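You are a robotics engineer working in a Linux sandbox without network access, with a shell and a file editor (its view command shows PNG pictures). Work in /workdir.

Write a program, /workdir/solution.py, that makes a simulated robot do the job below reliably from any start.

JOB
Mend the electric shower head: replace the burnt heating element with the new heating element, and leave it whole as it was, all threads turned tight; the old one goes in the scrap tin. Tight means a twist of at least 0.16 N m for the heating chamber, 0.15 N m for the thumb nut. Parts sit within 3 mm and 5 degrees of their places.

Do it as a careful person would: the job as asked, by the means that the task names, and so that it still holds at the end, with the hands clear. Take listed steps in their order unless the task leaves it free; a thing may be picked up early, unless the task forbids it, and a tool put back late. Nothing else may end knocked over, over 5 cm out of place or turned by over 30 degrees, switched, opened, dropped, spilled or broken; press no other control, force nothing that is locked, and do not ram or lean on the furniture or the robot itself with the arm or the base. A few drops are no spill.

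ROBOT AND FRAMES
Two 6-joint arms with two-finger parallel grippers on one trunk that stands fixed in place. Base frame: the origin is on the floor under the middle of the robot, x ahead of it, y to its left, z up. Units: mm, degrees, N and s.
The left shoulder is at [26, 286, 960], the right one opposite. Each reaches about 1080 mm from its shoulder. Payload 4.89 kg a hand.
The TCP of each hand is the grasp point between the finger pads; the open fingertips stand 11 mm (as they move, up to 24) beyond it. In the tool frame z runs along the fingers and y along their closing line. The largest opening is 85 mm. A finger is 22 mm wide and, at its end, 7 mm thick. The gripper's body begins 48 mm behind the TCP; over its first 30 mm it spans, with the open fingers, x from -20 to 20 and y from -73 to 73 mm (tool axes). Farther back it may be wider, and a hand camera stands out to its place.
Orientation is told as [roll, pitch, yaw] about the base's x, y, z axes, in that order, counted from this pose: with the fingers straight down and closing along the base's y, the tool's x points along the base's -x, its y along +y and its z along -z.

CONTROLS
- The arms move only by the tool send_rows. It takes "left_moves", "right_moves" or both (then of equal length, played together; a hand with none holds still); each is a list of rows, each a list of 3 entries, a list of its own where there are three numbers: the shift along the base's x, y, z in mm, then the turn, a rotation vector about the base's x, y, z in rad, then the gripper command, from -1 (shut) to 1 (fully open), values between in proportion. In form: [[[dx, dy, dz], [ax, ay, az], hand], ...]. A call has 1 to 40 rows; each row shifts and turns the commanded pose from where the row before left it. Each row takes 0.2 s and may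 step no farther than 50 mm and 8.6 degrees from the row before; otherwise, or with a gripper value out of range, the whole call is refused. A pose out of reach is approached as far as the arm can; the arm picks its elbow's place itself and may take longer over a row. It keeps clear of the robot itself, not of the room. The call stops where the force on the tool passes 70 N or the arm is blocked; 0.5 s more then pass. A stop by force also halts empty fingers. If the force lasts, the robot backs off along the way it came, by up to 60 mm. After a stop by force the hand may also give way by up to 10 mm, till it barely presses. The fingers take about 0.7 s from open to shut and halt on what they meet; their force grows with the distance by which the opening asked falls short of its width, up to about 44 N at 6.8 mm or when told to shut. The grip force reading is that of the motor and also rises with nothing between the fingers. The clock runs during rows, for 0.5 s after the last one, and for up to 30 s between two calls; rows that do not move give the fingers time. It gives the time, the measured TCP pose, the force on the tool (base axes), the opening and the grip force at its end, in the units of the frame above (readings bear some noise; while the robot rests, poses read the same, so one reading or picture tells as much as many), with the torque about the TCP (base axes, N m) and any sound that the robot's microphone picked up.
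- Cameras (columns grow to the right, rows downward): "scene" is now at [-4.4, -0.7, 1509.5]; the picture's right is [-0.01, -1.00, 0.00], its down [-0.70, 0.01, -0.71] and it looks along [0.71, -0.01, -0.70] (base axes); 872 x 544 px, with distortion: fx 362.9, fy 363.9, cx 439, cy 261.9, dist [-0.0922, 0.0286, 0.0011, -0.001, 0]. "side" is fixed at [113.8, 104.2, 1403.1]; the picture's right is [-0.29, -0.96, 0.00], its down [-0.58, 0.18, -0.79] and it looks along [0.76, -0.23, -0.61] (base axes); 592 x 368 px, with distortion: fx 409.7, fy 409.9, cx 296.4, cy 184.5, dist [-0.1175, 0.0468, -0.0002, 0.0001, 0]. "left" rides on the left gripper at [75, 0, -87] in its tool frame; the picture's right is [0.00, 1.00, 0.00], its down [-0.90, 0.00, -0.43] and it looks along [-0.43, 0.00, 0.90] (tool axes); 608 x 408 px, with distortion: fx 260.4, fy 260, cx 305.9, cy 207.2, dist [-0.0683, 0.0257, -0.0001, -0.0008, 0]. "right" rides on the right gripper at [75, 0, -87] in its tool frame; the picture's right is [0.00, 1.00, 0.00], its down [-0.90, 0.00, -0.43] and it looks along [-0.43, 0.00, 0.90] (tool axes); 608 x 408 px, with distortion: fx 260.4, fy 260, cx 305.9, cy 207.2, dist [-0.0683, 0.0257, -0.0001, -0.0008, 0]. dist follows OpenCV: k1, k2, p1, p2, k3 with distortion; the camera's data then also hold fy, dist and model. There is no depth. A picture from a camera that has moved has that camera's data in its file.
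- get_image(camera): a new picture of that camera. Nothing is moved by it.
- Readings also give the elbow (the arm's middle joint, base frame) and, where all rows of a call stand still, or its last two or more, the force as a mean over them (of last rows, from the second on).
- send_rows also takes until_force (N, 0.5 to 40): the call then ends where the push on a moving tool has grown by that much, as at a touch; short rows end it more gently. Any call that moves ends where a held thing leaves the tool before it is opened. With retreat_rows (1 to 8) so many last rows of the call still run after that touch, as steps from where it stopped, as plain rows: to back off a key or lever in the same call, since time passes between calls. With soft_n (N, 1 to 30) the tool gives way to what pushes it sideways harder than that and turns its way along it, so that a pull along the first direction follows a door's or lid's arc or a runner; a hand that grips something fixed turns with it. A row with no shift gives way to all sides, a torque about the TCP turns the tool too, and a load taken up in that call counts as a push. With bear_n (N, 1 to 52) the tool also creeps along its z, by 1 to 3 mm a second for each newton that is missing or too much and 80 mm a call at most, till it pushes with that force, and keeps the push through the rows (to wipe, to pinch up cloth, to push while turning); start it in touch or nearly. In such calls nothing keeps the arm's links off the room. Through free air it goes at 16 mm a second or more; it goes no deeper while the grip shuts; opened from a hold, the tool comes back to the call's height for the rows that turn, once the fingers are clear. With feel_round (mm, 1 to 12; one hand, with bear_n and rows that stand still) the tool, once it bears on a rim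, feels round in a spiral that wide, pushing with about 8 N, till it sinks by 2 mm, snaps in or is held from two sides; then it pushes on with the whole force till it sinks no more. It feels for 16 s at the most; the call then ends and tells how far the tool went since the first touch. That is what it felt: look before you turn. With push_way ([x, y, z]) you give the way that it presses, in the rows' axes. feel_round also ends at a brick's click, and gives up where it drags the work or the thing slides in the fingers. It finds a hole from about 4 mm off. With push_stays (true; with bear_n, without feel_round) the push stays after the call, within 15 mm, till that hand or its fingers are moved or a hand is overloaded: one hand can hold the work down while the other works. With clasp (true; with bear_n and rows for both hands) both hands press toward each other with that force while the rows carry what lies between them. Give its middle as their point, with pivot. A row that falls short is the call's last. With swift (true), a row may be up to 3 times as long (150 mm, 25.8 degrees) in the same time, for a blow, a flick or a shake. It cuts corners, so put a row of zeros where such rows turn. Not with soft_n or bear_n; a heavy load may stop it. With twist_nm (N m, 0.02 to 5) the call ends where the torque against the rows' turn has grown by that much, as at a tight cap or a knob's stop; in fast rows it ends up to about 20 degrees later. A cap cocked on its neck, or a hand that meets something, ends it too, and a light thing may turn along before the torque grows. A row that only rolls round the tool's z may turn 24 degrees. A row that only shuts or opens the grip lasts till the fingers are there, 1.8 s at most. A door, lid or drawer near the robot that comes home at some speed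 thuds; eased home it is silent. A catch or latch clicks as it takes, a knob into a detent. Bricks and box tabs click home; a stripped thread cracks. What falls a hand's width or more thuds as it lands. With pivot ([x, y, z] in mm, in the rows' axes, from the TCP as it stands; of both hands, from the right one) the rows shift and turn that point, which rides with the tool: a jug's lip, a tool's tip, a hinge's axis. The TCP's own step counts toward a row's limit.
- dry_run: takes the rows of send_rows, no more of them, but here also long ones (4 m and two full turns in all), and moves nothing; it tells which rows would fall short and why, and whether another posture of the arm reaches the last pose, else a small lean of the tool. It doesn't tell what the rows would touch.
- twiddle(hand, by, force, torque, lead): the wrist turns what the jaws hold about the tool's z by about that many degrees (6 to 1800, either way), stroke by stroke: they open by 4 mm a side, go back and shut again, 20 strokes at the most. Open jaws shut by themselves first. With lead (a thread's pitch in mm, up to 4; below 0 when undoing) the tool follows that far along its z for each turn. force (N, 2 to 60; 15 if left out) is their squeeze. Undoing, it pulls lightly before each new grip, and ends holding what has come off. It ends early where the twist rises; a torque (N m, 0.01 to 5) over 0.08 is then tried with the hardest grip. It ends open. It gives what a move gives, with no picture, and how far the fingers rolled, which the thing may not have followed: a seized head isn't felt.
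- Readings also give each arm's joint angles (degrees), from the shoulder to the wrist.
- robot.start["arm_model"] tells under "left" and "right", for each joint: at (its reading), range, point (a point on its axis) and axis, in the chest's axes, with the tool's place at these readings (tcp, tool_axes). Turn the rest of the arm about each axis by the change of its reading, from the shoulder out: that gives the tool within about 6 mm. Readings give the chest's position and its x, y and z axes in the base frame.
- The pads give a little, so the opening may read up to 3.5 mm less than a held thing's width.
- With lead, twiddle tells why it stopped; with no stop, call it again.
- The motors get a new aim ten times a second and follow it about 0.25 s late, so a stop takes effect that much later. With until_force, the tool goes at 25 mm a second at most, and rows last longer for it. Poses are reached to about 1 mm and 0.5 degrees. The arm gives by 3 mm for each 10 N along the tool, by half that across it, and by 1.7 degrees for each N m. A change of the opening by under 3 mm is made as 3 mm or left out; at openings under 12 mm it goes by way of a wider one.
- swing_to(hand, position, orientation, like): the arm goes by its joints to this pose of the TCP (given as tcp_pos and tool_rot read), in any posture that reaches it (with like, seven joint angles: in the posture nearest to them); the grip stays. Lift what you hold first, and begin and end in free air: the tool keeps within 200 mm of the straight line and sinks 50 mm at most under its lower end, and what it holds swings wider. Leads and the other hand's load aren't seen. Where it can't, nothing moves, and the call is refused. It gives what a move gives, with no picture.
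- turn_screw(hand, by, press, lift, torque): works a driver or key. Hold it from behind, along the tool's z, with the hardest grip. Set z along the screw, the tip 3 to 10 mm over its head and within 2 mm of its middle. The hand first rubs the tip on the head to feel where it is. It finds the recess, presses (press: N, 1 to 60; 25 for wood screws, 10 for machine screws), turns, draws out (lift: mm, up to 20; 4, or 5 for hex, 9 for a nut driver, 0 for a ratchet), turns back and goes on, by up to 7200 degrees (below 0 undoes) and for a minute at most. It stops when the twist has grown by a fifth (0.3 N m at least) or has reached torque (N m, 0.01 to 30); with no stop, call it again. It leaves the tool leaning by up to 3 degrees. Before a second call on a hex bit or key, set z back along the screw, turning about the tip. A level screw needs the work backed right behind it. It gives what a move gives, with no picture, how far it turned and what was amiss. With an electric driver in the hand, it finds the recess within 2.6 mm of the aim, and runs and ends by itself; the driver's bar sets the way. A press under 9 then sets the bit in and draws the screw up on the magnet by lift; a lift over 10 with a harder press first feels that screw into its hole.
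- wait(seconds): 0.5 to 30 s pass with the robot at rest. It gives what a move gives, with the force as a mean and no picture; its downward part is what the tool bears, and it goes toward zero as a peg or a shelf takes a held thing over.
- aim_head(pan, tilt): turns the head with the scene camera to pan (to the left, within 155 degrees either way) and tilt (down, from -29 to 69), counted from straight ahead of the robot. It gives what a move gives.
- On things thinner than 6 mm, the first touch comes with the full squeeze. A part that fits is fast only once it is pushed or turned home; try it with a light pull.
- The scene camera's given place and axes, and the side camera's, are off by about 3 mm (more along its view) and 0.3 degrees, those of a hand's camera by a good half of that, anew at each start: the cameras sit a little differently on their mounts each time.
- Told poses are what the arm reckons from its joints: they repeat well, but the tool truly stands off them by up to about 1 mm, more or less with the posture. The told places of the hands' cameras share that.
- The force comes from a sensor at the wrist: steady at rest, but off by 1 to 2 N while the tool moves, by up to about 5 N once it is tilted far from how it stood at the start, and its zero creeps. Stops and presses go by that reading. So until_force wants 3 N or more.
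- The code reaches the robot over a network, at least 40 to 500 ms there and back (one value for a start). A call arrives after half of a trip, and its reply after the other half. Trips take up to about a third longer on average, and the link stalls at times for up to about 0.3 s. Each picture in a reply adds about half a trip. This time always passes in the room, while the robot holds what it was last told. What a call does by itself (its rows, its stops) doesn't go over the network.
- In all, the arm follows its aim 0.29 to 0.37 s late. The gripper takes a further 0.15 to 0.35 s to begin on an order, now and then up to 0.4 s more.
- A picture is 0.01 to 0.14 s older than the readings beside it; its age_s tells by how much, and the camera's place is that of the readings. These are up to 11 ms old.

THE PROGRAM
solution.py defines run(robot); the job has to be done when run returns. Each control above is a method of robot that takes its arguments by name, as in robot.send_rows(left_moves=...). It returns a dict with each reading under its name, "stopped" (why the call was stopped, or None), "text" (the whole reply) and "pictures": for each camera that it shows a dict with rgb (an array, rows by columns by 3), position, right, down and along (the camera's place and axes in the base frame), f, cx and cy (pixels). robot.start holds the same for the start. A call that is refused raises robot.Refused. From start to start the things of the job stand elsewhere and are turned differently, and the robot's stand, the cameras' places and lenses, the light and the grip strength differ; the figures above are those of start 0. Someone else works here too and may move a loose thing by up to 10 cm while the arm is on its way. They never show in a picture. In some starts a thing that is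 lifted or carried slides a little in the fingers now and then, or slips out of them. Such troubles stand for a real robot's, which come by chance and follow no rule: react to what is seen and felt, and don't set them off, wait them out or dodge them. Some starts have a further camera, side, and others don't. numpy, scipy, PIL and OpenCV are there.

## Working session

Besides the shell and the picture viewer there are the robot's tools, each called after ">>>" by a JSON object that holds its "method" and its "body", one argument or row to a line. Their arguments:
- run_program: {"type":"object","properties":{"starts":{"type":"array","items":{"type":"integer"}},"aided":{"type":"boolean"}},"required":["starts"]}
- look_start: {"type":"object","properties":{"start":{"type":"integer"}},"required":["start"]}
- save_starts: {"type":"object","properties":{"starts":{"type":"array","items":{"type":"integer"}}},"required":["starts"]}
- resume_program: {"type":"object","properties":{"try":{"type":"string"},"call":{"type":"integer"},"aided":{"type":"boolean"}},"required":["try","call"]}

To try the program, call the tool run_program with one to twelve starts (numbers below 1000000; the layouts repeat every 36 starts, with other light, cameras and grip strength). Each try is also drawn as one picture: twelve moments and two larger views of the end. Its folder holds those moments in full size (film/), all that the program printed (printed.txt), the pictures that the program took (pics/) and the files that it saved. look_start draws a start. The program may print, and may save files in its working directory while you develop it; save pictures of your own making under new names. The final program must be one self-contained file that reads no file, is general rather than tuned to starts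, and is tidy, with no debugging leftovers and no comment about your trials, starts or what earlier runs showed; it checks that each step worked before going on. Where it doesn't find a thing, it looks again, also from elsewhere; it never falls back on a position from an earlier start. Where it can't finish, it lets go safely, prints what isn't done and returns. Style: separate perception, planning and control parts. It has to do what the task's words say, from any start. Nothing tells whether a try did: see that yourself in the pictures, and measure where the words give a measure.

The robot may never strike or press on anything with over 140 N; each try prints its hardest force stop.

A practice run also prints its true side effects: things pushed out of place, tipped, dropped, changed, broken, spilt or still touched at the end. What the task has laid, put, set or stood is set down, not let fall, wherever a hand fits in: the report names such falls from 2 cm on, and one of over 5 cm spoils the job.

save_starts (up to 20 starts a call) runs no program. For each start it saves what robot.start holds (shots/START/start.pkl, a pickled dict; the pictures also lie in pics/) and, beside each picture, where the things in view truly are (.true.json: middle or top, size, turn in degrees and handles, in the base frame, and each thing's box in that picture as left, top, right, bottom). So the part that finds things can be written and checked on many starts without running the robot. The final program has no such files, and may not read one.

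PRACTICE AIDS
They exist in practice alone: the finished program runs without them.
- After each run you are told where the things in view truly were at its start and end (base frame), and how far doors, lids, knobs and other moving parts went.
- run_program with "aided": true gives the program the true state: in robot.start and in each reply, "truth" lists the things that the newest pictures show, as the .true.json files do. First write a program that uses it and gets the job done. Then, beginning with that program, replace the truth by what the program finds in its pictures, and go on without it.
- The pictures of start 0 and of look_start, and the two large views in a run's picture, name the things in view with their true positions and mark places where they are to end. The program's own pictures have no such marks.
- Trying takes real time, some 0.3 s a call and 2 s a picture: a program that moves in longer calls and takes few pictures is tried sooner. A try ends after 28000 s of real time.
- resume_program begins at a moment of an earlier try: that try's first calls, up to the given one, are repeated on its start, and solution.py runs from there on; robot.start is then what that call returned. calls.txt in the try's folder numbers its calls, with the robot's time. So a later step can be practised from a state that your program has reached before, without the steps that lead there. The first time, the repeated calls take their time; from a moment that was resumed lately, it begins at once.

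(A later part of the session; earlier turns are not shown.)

View /workdir/v/a.png

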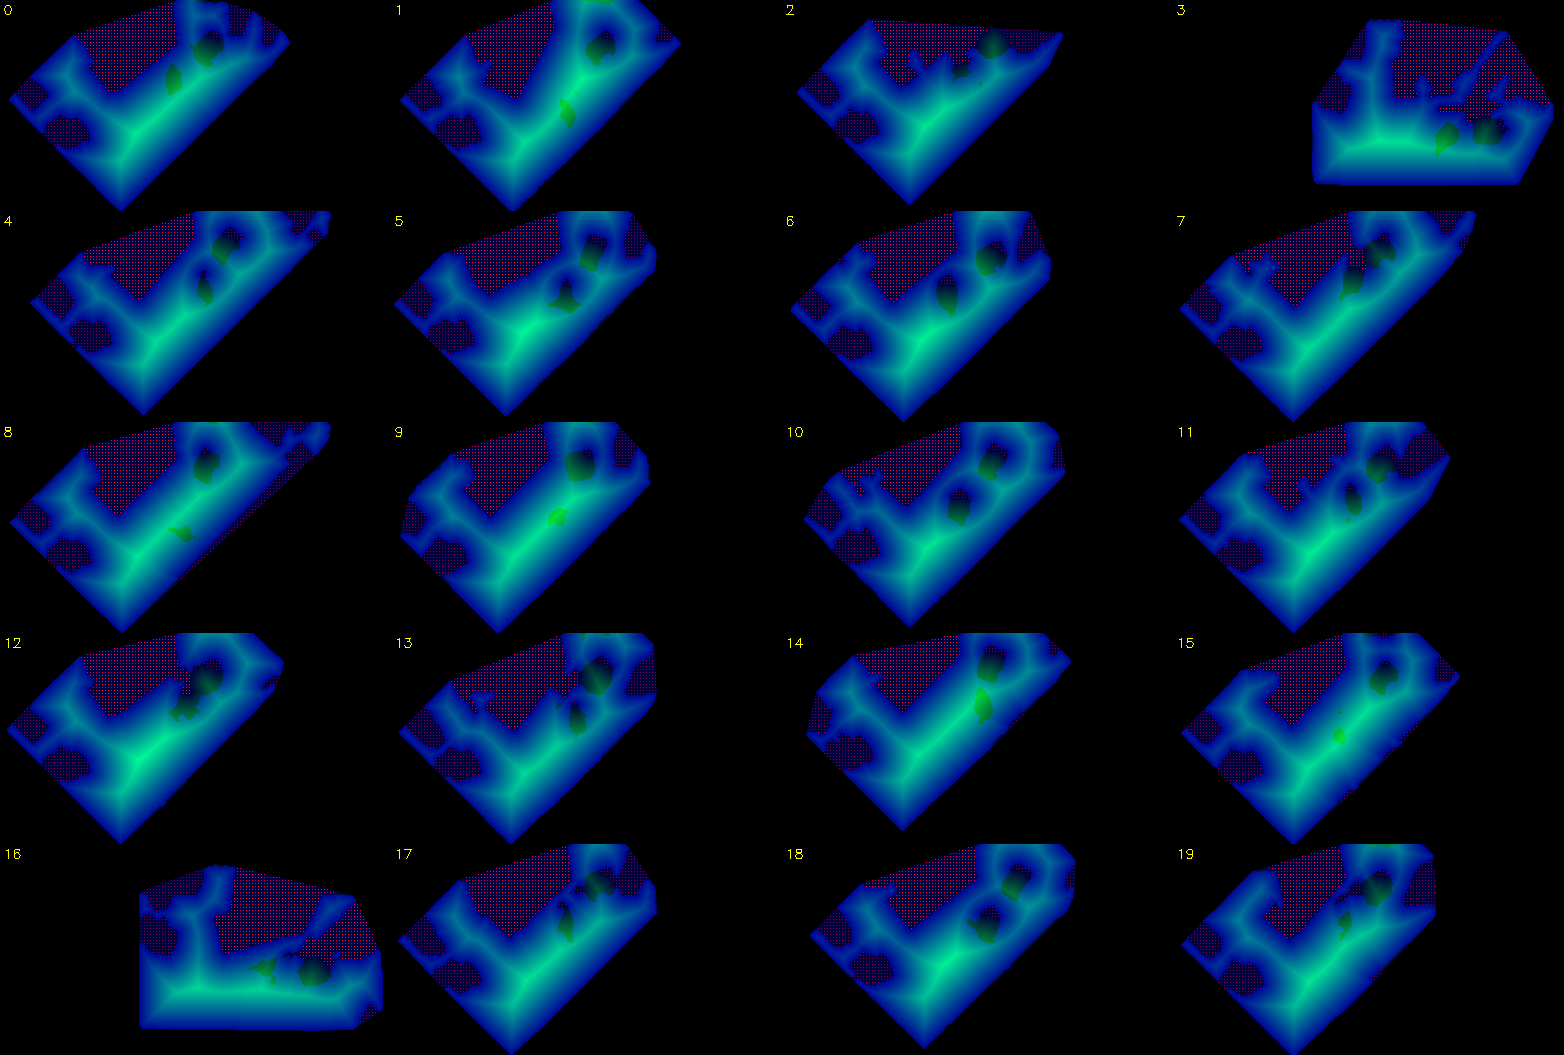

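View /workdir/v/b.png

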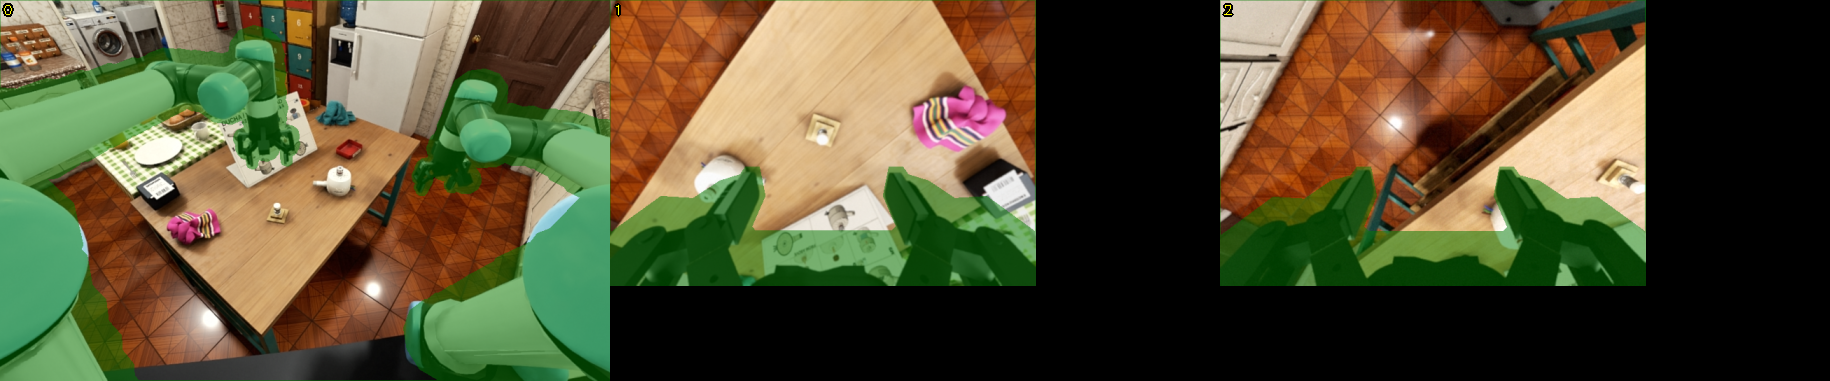

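```bash
cd /workdir; ls; ls runs; wc -l src/*.py; cat src/10_base.py src/20_things.py
```

```text
cam.py
ds.py
lib0.py
lib1.py
mont.py
pics
runs
shots
solution.py
src
start0
t_col.py
t_kin.py
t_or.py
t_sv.py
v
003_start1
004_start1
005_start1
006_start1
007_start1
008_start1
009_start1
010_start1
   66 src/10_base.py
   52 src/20_things.py
  230 src/30_see.py
   83 src/40_kin.py
  431 total
"""Mend the electric shower head: swap its burnt heating element for the new one.

The left hand holds the shower head by its inlet pipe. The right hand unscrews the thumb nut, lays
the loose parts out on the table, unscrews the heating chamber, swaps the elements and builds the
head up again. Units are mm, degrees, N and N m, in the robot's base frame.

Parts of this file: geometry, the things of the job, perception, planning, control, the job.
"""
from dataclasses import dataclass, field

import cv2
import numpy as np
from scipy import ndimage
from scipy.optimize import least_squares
from scipy.spatial.transform import Rotation

# ======================================================================================
# Geometry
# ======================================================================================

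UP = np.array([0.0, 0.0, 1.0])
FINGERS_DOWN = np.diag([-1.0, 1.0, -1.0])
CAMERA_IN_TOOL = np.array([75.0, 0.0, -87.0])


def turn(axis, degrees):
    """Rotation matrix about an axis."""
    axis = np.asarray(axis, float)
    return Rotation.from_rotvec(axis / np.linalg.norm(axis) * np.radians(degrees)).as_matrix()


def tool_axes(yaw, pitch=0.0, roll=0.0):
    """The tool's x, y and z axes (as columns) for an orientation as the robot tells it."""
    return Rotation.from_euler("xyz", [roll, pitch, yaw], degrees=True).as_matrix() @ FINGERS_DOWN


def heading(degrees):
    """Level unit vector (x, y)."""
    return np.array([np.cos(np.radians(degrees)), np.sin(np.radians(degrees))])


def bearing(vector):
    return float(np.degrees(np.arctan2(vector[1], vector[0])))


def wrap(degrees, period=360.0):
    return (degrees + period / 2) % period - period / 2


def at(xy, z):
    return np.array([xy[0], xy[1], z], float)


def distance(a, b):
    """Distance as seen from above."""
    return float(np.hypot(a[0] - b[0], a[1] - b[1]))


def finger_reach(opening):
    """How far the fingertips stand beyond the TCP: they swing forward as they shut."""
    return float(np.sqrt(57.0 ** 2 - (opening / 2 - 5.4) ** 2) - 32.3)


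class Failure(Exception):
    """A step of the job that could not be done."""


# ======================================================================================
# The things of the job
# ======================================================================================

TABLE_Z = 740.0
PIPE_HEIGHT, PIPE_RADIUS, PIPE_START, PIPE_END = 28.0, 10.5, 64.0, 106.0
BODY_RADIUS, BODY_HEIGHT = 50.0, 50.0
STUD_RADIUS, STUD_TOP = 4.0, 116.0
SOCKET_TOP = 22.0
BLOCK_SIDE, BLOCK_BASE, BLOCK_STEP, BLOCK_TOP, ELEMENT_IN_BLOCK = 70.0, 8.0, 42.0, 20.0, 9.0
TIN_LENGTH, TIN_WIDTH, TIN_RIM, TIN_FLOOR = 120.0, 90.0, 32.0, 3.5


@dataclass(frozen=True)
class Part:
    """A round part of the shower head. Heights are counted from its own foot."""
    name: str
    steps: tuple            # its outline, as (radius, from height, to height) of stacked cylinders
    seat: float             # height of its foot over the table when it is fitted
    width: float            # diameter where the fingers take it
    tips: float             # height of the fingertips when they hold it
    squeeze: float = 0.0    # opening asked of the fingers while they hold it
    pitch: float = 0.0      # of its thread
    thread: float = 0.0     # how far it rises before it leaves its thread
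    least_twist: float = 0.0
    twist: float = 0.0      # what it is tightened to

    @property
    def radius(self):
        return max(step[0] for step in self.steps)

    @property
    def height(self):
        return max(step[2] for step in self.steps)

    @property
    def hang(self):
        """How far its foot is beyond the TCP when it is held."""
        return self.tips + finger_reach(self.width)


NUT = Part("thumb nut", ((12.8, 0, 14),), seat=106, width=25.3, tips=1.8,
           pitch=1.25, thread=8.0, least_twist=0.15, twist=0.24)
SEAL = Part("seal ring", ((11.4, 0, 8),), seat=98, width=22.9, tips=1.6, squeeze=18.0)
FACE = Part("spray face", ((50, 0, 18), (47.5, 18, 36), (14.3, 36, 48)), seat=50, width=28.7, tips=38.0)
SIEVE = Part("sieve disc", ((32, 0, 3), (10.8, 3, 14)), seat=70, width=21.5, tips=5.0)
CHAMBER = Part("heating chamber", ((24, 0, 58), (STUD_RADIUS, 58, 104)), seat=12, width=47.5, tips=46.0,
               pitch=3.0, thread=6.0, least_twist=0.16, twist=0.29)
OLD = Part("burnt heating element", ((7, 0, 9), (12.4, 9, 53)), seat=13, width=24.8, tips=40.0)
NEW = Part("new heating element", OLD.steps, seat=13, width=24.8, tips=40.0)
```

```bash
cd /workdir; cat src/30_see.py src/40_kin.py
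```

```text
# ======================================================================================
# Perception
# ======================================================================================

def ramp(values, low, high):
    """0 at low and 1 at high, whichever of them is the larger."""
    return np.clip((values - low) / (high - low), 0.0, 1.0)


def ring(radius, z, count=24):
    angles = np.linspace(0, 2 * np.pi, count, endpoint=False)
    return np.stack([radius * np.cos(angles), radius * np.sin(angles), np.full(count, float(z))], 1)


class View:
    """One picture with its camera, its colours and the pixels that the robot itself hides."""

    def __init__(self, picture, arms, hand=None):
        """arms maps each hand to (TCP, tool axes, opening, ball centres, ball radii)."""
        self.rgb = np.asarray(picture["rgb"], np.float32) / 255
        self.focal = np.array([picture["f"], picture.get("fy", picture["f"])])
        self.middle = np.array([picture["cx"], picture["cy"]])
        self.dist = np.array(picture.get("dist", np.zeros(5)), float)
        self.told_position = np.array(picture["position"], float)
        self.told_axes = np.array([picture["right"], picture["down"], picture["along"]], float).T
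        self.position, self.axes = self.told_position, self.told_axes
        self.arms, self.hand = arms, hand
        self.tcp, self.tool = arms[hand][:2] if hand else (None, None)
        self._maps = {}

    def correct(self, mount):
        """Apply the error of the camera's mount: a shift and a rotation vector in the tool's axes."""
        self.position = self.told_position + self.tool @ mount[:3]
        self.axes = Rotation.from_rotvec(self.tool @ mount[3:]).as_matrix() @ self.told_axes
        return self

    def project(self, points):
        """Pixels of points; those far outside the field of view come out far outside the picture."""
        local = (np.asarray(points, float) - self.position) @ self.axes
        depth = np.maximum(local[..., 2], 1e-3)
        x, y = local[..., 0] / depth, local[..., 1] / depth
        r2 = np.minimum(x * x + y * y, 3.0)
        k1, k2, p1, p2, k3 = self.dist
        gain = 1 + r2 * (k1 + r2 * (k2 + r2 * k3))
        x, y = np.clip(x, -9, 9), np.clip(y, -9, 9)
        bent = np.stack([x * gain + 2 * p1 * x * y + p2 * (r2 + 2 * x * x),
                         y * gain + p1 * (r2 + 2 * y * y) + 2 * p2 * x * y], -1)
        return bent * self.focal + self.middle

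    def rays(self, pixels):
        matrix = np.array([[self.focal[0], 0, self.middle[0]], [0, self.focal[1], self.middle[1]], [0, 0, 1]])
        flat = cv2.undistortPointsIter(np.asarray(pixels, float).reshape(-1, 1, 2), matrix, self.dist,
                                       None, None, (3, 30, 1e-7)).reshape(-1, 2)
        return np.column_stack([flat, np.ones(len(flat))]) @ self.axes.T

    def on_level(self, pixels, z):
        """Where the rays of these pixels meet the level z."""
        rays = self.rays(pixels)
        return self.position + rays * ((z - self.position[2]) / rays[:, 2:])

    @staticmethod
    def read(image, pixels):
        """Values of an image between its pixels; zero outside it."""
        shape = pixels.shape[:-1]
        flat = pixels.reshape(-1, 2).astype(np.float32)
        flat = np.concatenate([flat, np.zeros((-len(flat) % 1024, 2), np.float32)]).reshape(-1, 1024, 2)
        values = cv2.remap(image, flat, None, cv2.INTER_LINEAR, borderMode=cv2.BORDER_CONSTANT)
        return values.reshape((-1,) + image.shape[2:])[:int(np.prod(shape))].reshape(shape + image.shape[2:])

    def map(self, name):
        """An image that tells for each pixel how far it is 'clear' of the robot, or of some colour."""
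        if name not in self._maps:
            self._maps.update({"clear": self._clear()} if name == "clear" else self._colours())
        return self._maps[name]

    def _colours(self):
        hue, sat, val = cv2.split(cv2.cvtColor(cv2.GaussianBlur(self.rgb, (0, 0), 0.7), cv2.COLOR_RGB2HSV))
        hue = wrap(hue - 90) + 90

        def hues(low, high, soft):
            return ramp(hue, low - soft, low) * ramp(hue, high + soft, high)

        maps = dict(
            wood=hues(24.5, 46, 3) * ramp(sat, 0.18, 0.27) * ramp(sat, 0.74, 0.64) * ramp(val, 0.15, 0.28),
            floor=hues(13, 22, 3) * ramp(sat, 0.55, 0.68),
            white=ramp(sat, 0.30, 0.16) * ramp(val, 0.35, 0.6),
            red=hues(-12, 10, 5) * ramp(sat, 0.30, 0.48) * ramp(val, 0.06, 0.14),
            blue=hues(195, 235, 10) * ramp(sat, 0.25, 0.42) * ramp(val, 0.08, 0.16),
            grey=ramp(sat, 0.30, 0.18), hue=hue, value=val)
        return {name: image.astype(np.float32) for name, image in maps.items()}

    def _clear(self):
        clear = np.ones(self.rgb.shape[:2], np.uint8)
        for hand, (tcp, tool, opening, centres, radii) in self.arms.items():
            if hand == self.hand:
                solids = [tcp + corners @ tool.T for corners in gripper_boxes(opening)]
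            else:
                solids = [self._outline(centre, radius + 6) for centre, radius in zip(centres, radii)]
            for points in solids:
                points = points[(points - self.position) @ self.axes[:, 2] > 5]
                if len(points) > 2:
                    cv2.fillConvexPoly(clear, cv2.convexHull(np.round(self.project(points)).astype(np.int32)), 0)
        return cv2.erode(clear, np.ones((3, 3)), borderValue=0).astype(np.float32)

    def _outline(self, centre, radius):
        sight = centre - self.position
        across = np.linalg.svd(sight[None])[2][1:]
        return centre + ring(radius * 1.08, 0, 12)[:, :2] @ across


def gripper_boxes(opening):
    """Corners (tool frame) of convex pieces that cover the gripper as its own camera sees it."""
    half, tip = opening / 2, finger_reach(opening)

    def prism(depth, outline):
        return np.array([(x, y, z) for x in (-depth, depth) for y, z in outline], float)

    pieces = [prism(22, [(y, z) for y in (-40, 40) for z in (-46, -70)])]
    for side in (1, -1):
        pad = prism(11.5, [(y, z) for y in (half - 0.5, half + 8) for z in (tip + 0.5, tip - 38)])
        heel = prism(14, [(half + 6, tip - 12), (half + 15, tip - 18), (half + 30, tip - 55), (half, tip - 38),
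                          (half, tip - 55)])
        links = prism(20, [(half - 1, tip - 40), (half + 30, tip - 38), (75, -60), (6, -60)])
        pieces += [piece * (1, side, 1) for piece in (pad, heel, links)]
    return pieces


def mean_colour(view, colour, points):
    """For each row of points, the mean of a colour over those that are seen, and the share seen."""
    pixels = view.project(points)
    seen = view.read(view.map("clear"), pixels)
    total = seen.sum(-1)
    return (view.read(view.map(colour), pixels) * seen).sum(-1) / np.maximum(total, 1e-3), total / seen.shape[-1]


def likely_places(views, pattern, places, count=4):
    """The places where a pattern of colours fits best, as (score, xy), the best first.

    A pattern is a list of (colour, points about the thing's foot, least share that is expected, weight).
    """
    total, weight = np.zeros(len(places)), np.full(len(places), 0.3)
    feet = np.column_stack([places, np.full(len(places), TABLE_Z)])
    for view in views:
        rows = np.flatnonzero(view.read(view.map("clear"), view.project(feet + pattern[0][1].mean(0))) > 0.5)
        if len(rows):
            score, seen = np.ones(len(rows)), np.ones(len(rows))
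            for colour, points, low, high in pattern:
                share, visible = mean_colour(view, colour, feet[rows, None] + points)
                score *= ramp(share, low, high)
                seen = np.minimum(seen, ramp(visible, 0.3, 0.9))
            total[rows] += score * seen
            weight[rows] += seen
    score, found = total / weight, []
    while len(found) < count and score.max() > 0.12:
        best = places[np.argmax(score)]
        gap = np.linalg.norm(places - best, axis=1)
        top = score * (gap < 25) * (score > 0.85 * score.max())
        found.append((float(score.max()), top @ places / top.sum()))
        score[gap < 60] = 0
    return found


def grid(centre, half_x, half_y, step):
    x, y = np.meshgrid(np.arange(-half_x, half_x + 1e-6, step), np.arange(-half_y, half_y + 1e-6, step), indexing="ij")
    return np.stack([x + centre[0], y + centre[1]], -1)


def join(*groups):
    return np.concatenate(groups)


HEAD_PATTERN = [("white", join(ring(40, 86, 10), ring(22, 86, 4), ring(44, 60, 8), ring(36, 25, 8)), 0.55, 1.0),
                ("wood", ring(88, 0, 20), 0.3, 0.8)]
SPARE_PATTERN = [("white", join(ring(6, 62, 6), ring(0, 62, 1)), 0.3, 1.0),
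                 ("wood", ring(27, 62, 12), 0.4, 0.9), ("wood", ring(52, 0, 12), 0.5, 0.9),
                 ("grey", join(*[ring(6, z, 3) for z in (30, 38, 46, 54)]), 0.2, 0.8)]
TIN_PATTERN = [("red", join(ring(36, 30, 12), ring(30, 5, 8), ring(12, 15, 4)), 0.4, 1.0),
               ("wood", ring(92, 10, 20), 0.3, 0.85)]


class TableMap:
    """Where the table is bare, and where something tall stands on it."""
    STEP = 5.0
    CELLS = grid((725, -175), 525, 975, STEP)

    def __init__(self):
        self.wood = np.zeros(self.CELLS.shape[:2])
        self.floor = np.zeros(self.CELLS.shape[:2])
        self.top = self.room = None
        self.clutter = np.zeros((0, 4))

    def add(self, view):
        pixels = view.project(np.dstack([self.CELLS, np.full(self.wood.shape, TABLE_Z)]))
        seen = view.read(view.map("clear"), pixels)
        self.wood += view.read(view.map("wood"), pixels) * seen
        self.floor += view.read(view.map("floor"), pixels) * seen

    def outline(self):
        """Find the table's top: the hull of the largest stretch of wood."""
        bare = ndimage.uniform_filter(((self.wood > 0.6) & (self.wood > self.floor)).astype(float), 3) > 0.5
        labels, count = ndimage.label(ndimage.binary_opening(bare, iterations=3))
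        if not count:
            raise Failure("the table is not in sight")
        self.bare = labels == 1 + np.argmax(np.bincount(labels.ravel())[1:])
        top = np.zeros(self.bare.shape, np.uint8)
        cv2.fillConvexPoly(top, cv2.convexHull(np.argwhere(self.bare)[:, ::-1].astype(np.int32)), 1)
        self.top = top > 0

    def sort_out(self, known):
        """Note as clutter (x, y, radius, top) what covers the table, but for known (xy, radius) things."""
        covered = self.top & ~self.bare
        for xy, radius in known:
            covered &= np.linalg.norm(self.CELLS - xy, axis=2) > radius
        covered = ndimage.binary_opening(covered, iterations=2)
        self.room = ndimage.distance_transform_edt(self.top & ~covered) * self.STEP
        labels, count = ndimage.label(covered)
        area = np.bincount(labels.ravel()) * self.STEP ** 2
        cells = np.argwhere(covered[::3, ::3]) * 3
        heights = np.where(area[labels[cells[:, 0], cells[:, 1]]] > 200.0 ** 2, 270.0, 90.0)
        self.clutter = np.column_stack([self.CELLS[cells[:, 0], cells[:, 1]], np.full(len(cells), 12.0), TABLE_Z + heights])

    def room_at(self, places):
        """Distance from each place to the table's edge or to clutter."""
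        index = (np.reshape(places, (-1, 2)) - self.CELLS[0, 0]) / self.STEP
        return ndimage.map_coordinates(self.room, index.T, order=1)

    def places(self, step=1):
        return self.CELLS[::step, ::step][self.top[::step, ::step]]


# ======================================================================================
# Planning
# ======================================================================================

class Kinematics:
    """Closed-form model of one arm, in its elbow-up posture, and the balls that fill its shape."""

    def __init__(self, start, hand):
        model = start["arm_model"][hand]
        points = np.array(model["point"], float)
        axes = np.array(model["axis"], float)
        self.side = 1.0 if hand == "right" else -1.0
        self.shoulder = points[0] + np.array(start["chest position"])
        across = axes[1]
        flat = points - np.outer(points @ across, across)
        tool_z = axes[6] * self.side
        self.upper = np.linalg.norm(flat[3] - flat[1])
        self.fore = np.linalg.norm(flat[4] - flat[3])
        self.wrist = abs((points[6] - points[5]) @ axes[5])
        self.flange = (np.array(model["tcp"]) - points[5]) @ tool_z
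        self.offset = (points[5] - points[0]) @ across
        self.limits = np.array(model["range"], float)[[0, 1, 3, 4, 5, 6]]

    def solve(self, positions, axes):
        """Joint angles (n by 6) and the arm's joints in space for n poses; NaN where out of reach."""
        positions, axes = np.reshape(positions, (-1, 3)), np.reshape(axes, (-1, 3, 3))
        tool_x, tool_z = axes[:, :, 0], axes[:, :, 2]
        centre = positions - self.flange * tool_z
        rel = centre - self.shoulder
        with np.errstate(invalid="ignore", divide="ignore"):
            swing = np.arctan2(rel[:, 1], rel[:, 0]) - np.arcsin(self.offset / np.hypot(rel[:, 0], rel[:, 1]))
            out = np.stack([np.cos(swing), np.sin(swing), 0 * swing], 1)
            across = np.cross(UP, out)
            link = np.cross(tool_z, across)
            link /= np.linalg.norm(link, axis=1, keepdims=True)
            knee = centre - self.wrist * link
            far, high = np.sum((knee - self.shoulder) * out, 1), knee[:, 2] - self.shoulder[2]
            bend = np.arccos((far ** 2 + high ** 2 - self.upper ** 2 - self.fore ** 2) / (2 * self.upper * self.fore))
            lift = np.arctan2(far, high) - np.arctan2(self.fore * np.sin(bend), self.upper + self.fore * np.cos(bend))
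            nod = lift + bend - np.arctan2(-link[:, 2], np.sum(link * out, 1))
            lean = np.arccos(self.side * np.sum(tool_z * across, 1))
        roll = self.side * np.arctan2(np.sum(np.cross(-link, tool_x) * tool_z, 1), -np.sum(link * tool_x, 1))
        angles = np.degrees(np.stack([self.side * swing, lift, bend, nod, lean, roll], 1))
        elbow = self.shoulder + self.upper * (np.sin(lift)[:, None] * out + np.cos(lift)[:, None] * UP)
        return angles, dict(across=across * self.side, elbow=elbow, knee=knee, link=link, centre=centre)

    def reaches(self, positions, axes, bend=18.0):
        """Whether each pose is reached with the elbow bent and every joint short of its end."""
        angles, _ = self.solve(positions, axes)
        with np.errstate(invalid="ignore"):
            inside = np.all((angles > self.limits[:, 0] + 4) & (angles < self.limits[:, 1] - 4), 1)
            return inside & (angles[:, 2] > bend) & (np.abs(angles[:, 4] - 90) < 68)

    def balls(self, positions, axes, opening):
        """Centres (n by m by 3) and radii (m) of balls that cover the arm and its hand."""
        positions, axes = np.reshape(positions, (-1, 3)), np.reshape(axes, (-1, 3, 3))
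        _, j = self.solve(positions, axes)
        tool_z, across = axes[:, :, 2], j["across"]
        links = [(self.shoulder + 138 * across, j["elbow"] + 138 * across, 62, 8),
                 (j["elbow"] + 150 * across, j["elbow"] - 20 * across, 62, 4),
                 (j["elbow"] + 7 * across, j["knee"] - 127 * across, 46, 10),
                 (j["knee"] - 145 * across, j["knee"], 46, 5),
                 (j["knee"] - 25 * j["link"], j["centre"], 46, 4),
                 (j["centre"] - 25 * tool_z, j["centre"] + 95 * tool_z, 46, 4)]
        centres = [a + (b - a) * t for a, b, _, n in links for t in np.linspace(0, 1, n)]
        radii = [r for _, _, r, n in links for _ in range(n)]
        hand = hand_balls(opening)
        in_space = positions[:, None] + np.einsum("nij,mj->nmi", axes, hand[:, :3])
        return np.concatenate([np.stack(centres, 1), in_space], 1), np.concatenate([radii, hand[:, 3]])


def hand_balls(opening):
    """Balls (x, y, z, radius in the tool's frame) that cover the gripper and its camera."""
    half, tip = opening / 2, finger_reach(opening)
    balls = [(0, 0, -118, 42), (0, 0, -92, 40), (0, 0, -72, 28), (52, 0, -112, 20), (78, 0, -96, 24),
             (-42, -10, -118, 20), (-42, 10, -118, 20), (-42, -10, -98, 20), (-42, 10, -98, 20)]
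    for side in (-1, 1):
        balls += [(x, side * (half + 4), tip - z, 7) for x in (-6, 6) for z in (6, 18, 30)]
        balls += [(x, side * (half + 12), tip - 48, 14) for x in (-7, 7)]
        balls += [(0, side * (half * 0.5 + 36), -42, 17), (0, side * (half * 0.25 + 44), -68, 19)]
    return np.array(balls, float)
```

```bash
cd /workdir; cat lib0.py lib1.py cam.py ds.py mont.py t_sv.py
```

```text
import numpy as np, cv2, json, pickle
from scipy.spatial.transform import Rotation as Rot
R0=np.diag([-1.,1.,-1.])
def rpy2R(r): return Rot.from_euler('xyz',r,degrees=True).as_matrix()@R0
def R2rpy(R): return Rot.from_matrix(R@R0).as_euler('xyz',degrees=True)
def Rz(a): return Rot.from_euler('z',a,degrees=True).as_matrix()
CAM_P=np.array([75.,0,-87]); CAM_A=np.array([-0.4315,0,0.9022])
class B:
    def __init__(s,robot):
        s.r=robot; s.last=robot.start; s.grip={'left':1.,'right':1.}
        s.cmd={h:s.pose(h) for h in('left','right')}
        for h in s.grip: s.grip[h]=min(1,s.last[h+'_gripper_width']/85*2-1)
        s.n=0
    def pose(s,h): return np.array(s.last[h+'_tcp_pos'],float),rpy2R(s.last[h+'_tool_rot'])
    def show(s,tag,h):
        l=s.last
        print(tag,h,'t',l['time'],'p',l[h+'_tcp_pos'],'r',l[h+'_tool_rot'],'F',l[h+'_wrist_force'],'T',l[h+'_ft_torque'],'w',l[h+'_gripper_width'],'gf',l[h+'_finger_force'],'j',l[h+'_joint angles'],'STOP',l['stopped'])
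    def move(s,h,p=None,R=None,g=None,step=40,astep=8,hold=0,**kw):
        p0,Q=s.pose(h)
        p=p0 if p is None else np.array(p,float); R=Q if R is None else R
        if g is not None: s.grip[h]=g
        d=p-p0; w=Rot.from_matrix(R@Q.T).as_rotvec()
        n=int(max(1,np.ceil(np.linalg.norm(d)/step),np.ceil(np.degrees(np.linalg.norm(w))/astep)))
        rows=[[list(d/n),list(w/n),s.grip[h]]]*n+[[[0,0,0],[0,0,0],s.grip[h]]]*hold
        for i in range(0,len(rows),40):
            s.last=s.r.send_rows(**{h+'_moves':rows[i:i+40]},**kw)
            if s.last['stopped']: break
        s.show('move',h)
        return s.last
    def call(s,name,h,**kw):
        s.last=getattr(s.r,name)(hand=h,**kw); s.show(name,h); print('   ',s.last['text'].replace('\n',' | ')[:0]); return s.last
    def pic(s,cam,name=None):
        r=s.r.get_image(camera=cam); p=r['pictures'][cam]
        if name:
            cv2.imwrite(name+'.png',p['rgb'][...,::-1]); pickle.dump(dict(pic=p,last={k:v for k,v in s.last.items() if k!='pictures'},truth=r.get('truth')),open(name+'.pkl','wb'))
        return p
    def look(s,h,target,dirn,dist,name=None,upright=True):
        dirn=np.array(dirn,float);dirn/=np.linalg.norm(dirn)
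        right=np.cross([0,0,1.],dirn); right/=np.linalg.norm(right)   # tool y
        if not upright: right=-right
        down=np.cross(dirn,right)
        C=np.array([[0,1,0],[-0.9022,0,-0.4315],CAM_A]).T
        R=np.array([right,down,dirn]).T@np.linalg.inv(C)
        p=np.array(target)-dirn*dist-R@CAM_P
        s.move(h,p,R)
        return s.pic(h,name)
def G(w): return float(np.clip(w/85*2-1,-1,1))
def extra(l):
    keys=('time','left_','right_','chest','head')
    print('   TEXT:',' | '.join(x for x in l['text'].split('\n') if not x.startswith(keys)), [k for k in l if not k.startswith(keys) and k not in('text','stopped','pictures','truth')])
def truth(l,names=None):
    for t in l.get('truth',[]) or []:
        if 'napkin' in t['name'] or 'leaflet' in t['name'] or 'tin' in t['name'].split(): continue
        print('      ',{k:v for k,v in t.items() if k!='box'})
def short(b,tag,h='right'):
    l=b.last
    print(tag,l['time'],l[h+'_tcp_pos'],l[h+'_tool_rot'],'F',l[h+'_wrist_force'],'T',l[h+'_ft_torque'],'w',l[h+'_gripper_width'],l.get('heard') or '',(l['stopped'] or '')[:110])
B.show=short
def tr(robot,name,cam='right'):
    for t in robot.get_image(camera=cam)['truth']:
        if name in t['name']: print('     TRUE',t['name'],t['centre'],t['yaw'],t['tilt'],t['foot_top_z'])
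import numpy as np, cv2, pickle
def project(p,X):
    X=np.asarray(X,float); d=X-p['position']
    z=d@p['along']; x=d@p['right']/z; y=d@p['down']/z
    k1,k2,p1,p2,k3=p['dist']; r=x*x+y*y; s=1+r*(k1+r*(k2+r*k3))
    return np.stack([p['cx']+p['f']*(x*s+2*p1*x*y+p2*(r+2*x*x)),p['cy']+p['fy']*(y*s+p1*(r+2*y*y)+2*p2*x*y)],-1)
def rays(p,uv):
    K=np.array([[p['f'],0,p['cx']],[0,p['fy'],p['cy']],[0,0,1]])
    n=cv2.undistortPointsIter(np.asarray(uv,float).reshape(-1,1,2),K,np.array(p['dist'],float),None,None,(3,30,1e-8)).reshape(-1,2)
    d=n[:,:1]*p['right']+n[:,1:]*p['down']+p['along']
    return d/np.linalg.norm(d,axis=1,keepdims=True)
def onz(p,uv,z):
    d=rays(p,uv); return p['position']+d*((z-p['position'][2])/d[:,2:3])
def load(f): return pickle.load(open(f,'rb'))['pic']
def circle(c,r,z,n=60):
    a=np.linspace(0,2*np.pi,n); return np.stack([c[0]+r*np.cos(a),c[1]+r*np.sin(a),np.full(n,z)],1)
def overlay(p,curves,sc=3,box=None):
    im=cv2.resize(p['rgb'][...,::-1],None,fx=sc,fy=sc,interpolation=cv2.INTER_CUBIC)
    for c in curves:
        uv=(project(p,c)+.5)*sc-.5
        cv2.polylines(im,[np.round(uv*16).astype(np.int32)],False,(0,255,0),1,cv2.LINE_AA,4)
    if box: im=im[box[1]*sc:box[3]*sc,box[0]*sc:box[2]*sc]
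    return im
def elev(p,c,u,span=(-120,120),zs=(735,870),res=0.2):
    """picture resampled on the vertical plane through c along u"""
    a=np.arange(span[0],span[1],res); z=np.arange(zs[1],zs[0],-res)
    X=np.zeros((len(z),len(a),3)); X[...,0]=c[0]+a*u[0]; X[...,1]=c[1]+a*u[1]; X[...,2]=z[:,None]
    uv=project(p,X).astype(np.float32)
    im=cv2.remap(p['rgb'][...,::-1].copy(),uv[...,0],uv[...,1],cv2.INTER_CUBIC)
    for zz in range(int(zs[0]/10+1)*10,zs[1],10):
        y=int((zs[1]-zz)/res); im[y,::6]=(0,255,0); cv2.putText(im,str(zz),(0,y),0,.4,(255,0,0),1)
    for aa in range(int(span[0]/10)*10,span[1],10):
        x=int((aa-span[0])/res); im[::6,x]=(0,255,0); cv2.putText(im,str(aa),(x,10),0,.35,(255,0,0),1)
    return im
def plan(p,c,z,half=60,res=0.2,grid=True):
    a=np.arange(-half,half,res)
    X=np.zeros((len(a),len(a),3)); X[...,0]=c[0]+a[None,:]; X[...,1]=c[1]-a[:,None]; X[...,2]=z
    uv=project(p,X).astype(np.float32)
    im=cv2.remap(p['rgb'][...,::-1].copy(),uv[...,0],uv[...,1],cv2.INTER_CUBIC)
    if grid:
      for aa in range(-int(half/10)*10,half,10):
        x=int((aa+half)/res); im[::6,x]=(0,255,0); im[x,::6]=(0,255,0); cv2.putText(im,str(aa),(x,10),0,.35,(255,0,0),1)
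    return im
import pickle,json,glob,numpy as np
def start(s):
    st=pickle.load(open(f'shots/{s}/start.pkl','rb')); T={}
    for f in glob.glob(f'shots/{s}/pics/*.true.json'):
        for t in json.load(open(f))['things']:
            T.setdefault(t['name'],{}).update(t)
    for t in T.values(): t['xy']=np.array(t.get('centre',t.get('top'))[:2])
    return st,T
import sys,cv2,numpy as np
def mont(files,out,cols=3,scale=1.0,crop=None,labels=None):
    ims=[]
    for i,f in enumerate(files):
        im=cv2.imread(f) if isinstance(f,str) else f.copy()
        if crop: im=im[crop[1]:crop[3],crop[0]:crop[2]]
        im=cv2.resize(im,None,fx=scale,fy=scale,interpolation=cv2.INTER_CUBIC if scale>1 else cv2.INTER_AREA)
        lab=labels[i] if labels else (f[-24:] if isinstance(f,str) else str(i))
        cv2.putText(im,lab,(3,14),0,0.45,(0,0,0),3);cv2.putText(im,lab,(3,14),0,0.45,(0,255,255),1)
        ims.append(im)
    h=max(i.shape[0] for i in ims);w=max(i.shape[1] for i in ims)
    rows=(len(ims)+cols-1)//cols
    M=np.zeros((rows*h,cols*w,3),np.uint8)
    for k,i in enumerate(ims): M[k//cols*h:k//cols*h+i.shape[0],k%cols*w:k%cols*w+i.shape[1]]=i
    cv2.imwrite(out,M)
if __name__=='__main__':
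    mont(sys.argv[4:],sys.argv[1],int(sys.argv[2]),float(sys.argv[3]))
import sys,time,ds,glob
exec(''.join(open(f).read() for f in sorted(glob.glob('src/[1-4]*.py'))))
from mont import mont
def views(st):
    arms={}
    for h in('left','right'):
        p=np.array(st[h+'_tcp_pos']);R=tool_axes(*st[h+'_tool_rot'][::-1]);w=st[h+'_gripper_width']
        c,r=Kinematics(st,h).balls(p,R,w); arms[h]=(p,R,w,c[0],r)
    return [View(st['pictures'][c],arms,c if c in arms else None) for c in('scene','left','right')]
if __name__=='__main__':
  ims=[]
  for s in map(int,sys.argv[1:]):
    st,T=ds.start(s); t0=time.time(); V=views(st); M=TableMap()
    for v in V: M.add(v)
    M.outline(); line=''; known=[]
    for n,pat,r in(('spray face',HEAD_PATTERN,115),('spares block',SPARE_PATTERN,55),('scrap tin',TIN_PATTERN,85)):
        f=likely_places(V,pat,M.places())
        line+=' | '+n[:6]+' '+' '.join('%.2f:%.0f'%(a,distance(b,T[n]['xy'])) for a,b in f)
        known.append((T[n]['xy'],r))
    M.sort_out(known)
    print(s,'%.1fs'%(time.time()-t0),line)
    im=np.dstack([M.bare*90+M.top*60,np.clip(M.room,0,255),M.top*0]).astype(np.uint8)
    for x,y,r,t in M.clutter: im[int((x-200)/5),int((y+1150)/5),2]=255 if t>900 else 130
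    ims.append(im[::-1,::-1])
  mont(ims[:20],'v/a.png',4,1.0,labels=sys.argv[1:])
  mont([(v.rgb[...,::-1]*255*(.5+.5*v.map('clear')[...,None])+60*(1-v.map('clear')[...,None])*[0,1,0]).astype(np.uint8) for v in V],'v/b.png',3,.7)
```

```bash
cd /workdir; ls runs/004_start1 runs/005_start1 runs/006_start1 runs/007_start1 runs/008_start1 runs/009_start1 runs/010_start1 | grep -v pkl; python3 mont.py v/a.png 3 1.0 runs/005_start1/r_0.png runs/005_start1/r_1.png runs/006_start1/nut_lift.png runs/006_start1/seal_pre.png runs/006_start1/face_lift.png runs/006_start1/open_0.png runs/007_start1/ch_0.png runs/007_start1/el_0.png runs/008_start1/sock_0.png
```

```text
runs/004_start1:
calls.txt
e_0.png
e_1.png
e_2.png
e_3.png
e_4.png
e_5.png
film
film.png
pics
printed.txt
s_0.png
s_1.png
s_2.png
s_3.png
solution.py

runs/005_start1:
calls.txt
film
film.png
l_0.png
l_1.png
pics
printed.txt
r_0.png
r_1.png
r_20.png
r_21.png
r_22.png
sc_0.png
solution.py

runs/006_start1:
calls.txt
face_in.png
face_lift.png
face_over.png
face_pre.png
face_put.png
film
film.png
nut_lift.png
nut_over.png
nut_put.png
open_0.png
open_1.png
open_2.png
pics
printed.txt
seal_in.png
seal_lift.png
seal_over.png
seal_pre.png
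seal_put.png
solution.py

runs/007_start1:
calls.txt
ch_0.png
ch_1.png
ch_lift.png
ch_over.png
el_0.png
el_1.png
film
film.png
pics
printed.txt
sieve_lift.png
sieve_over.png
sieve_pre.png
solution.py

runs/008_start1:
calls.txt
film
film.png
new_in.png
new_lift.png
new_pre.png
new_side.png
old_in.png
old_left.png
old_lift.png
pics
printed.txt
sock_0.png
sock_1.png
solution.py
tin_0.png
tin_1.png
tin_2.png

runs/009_start1:
calls.txt
face_above.png
film
film.png
pics
printed.txt
seal_above.png
sieve_above.png
solution.py

runs/010_start1:
calls.txt
film
film.png
pics
printed.txt
solution.py
```

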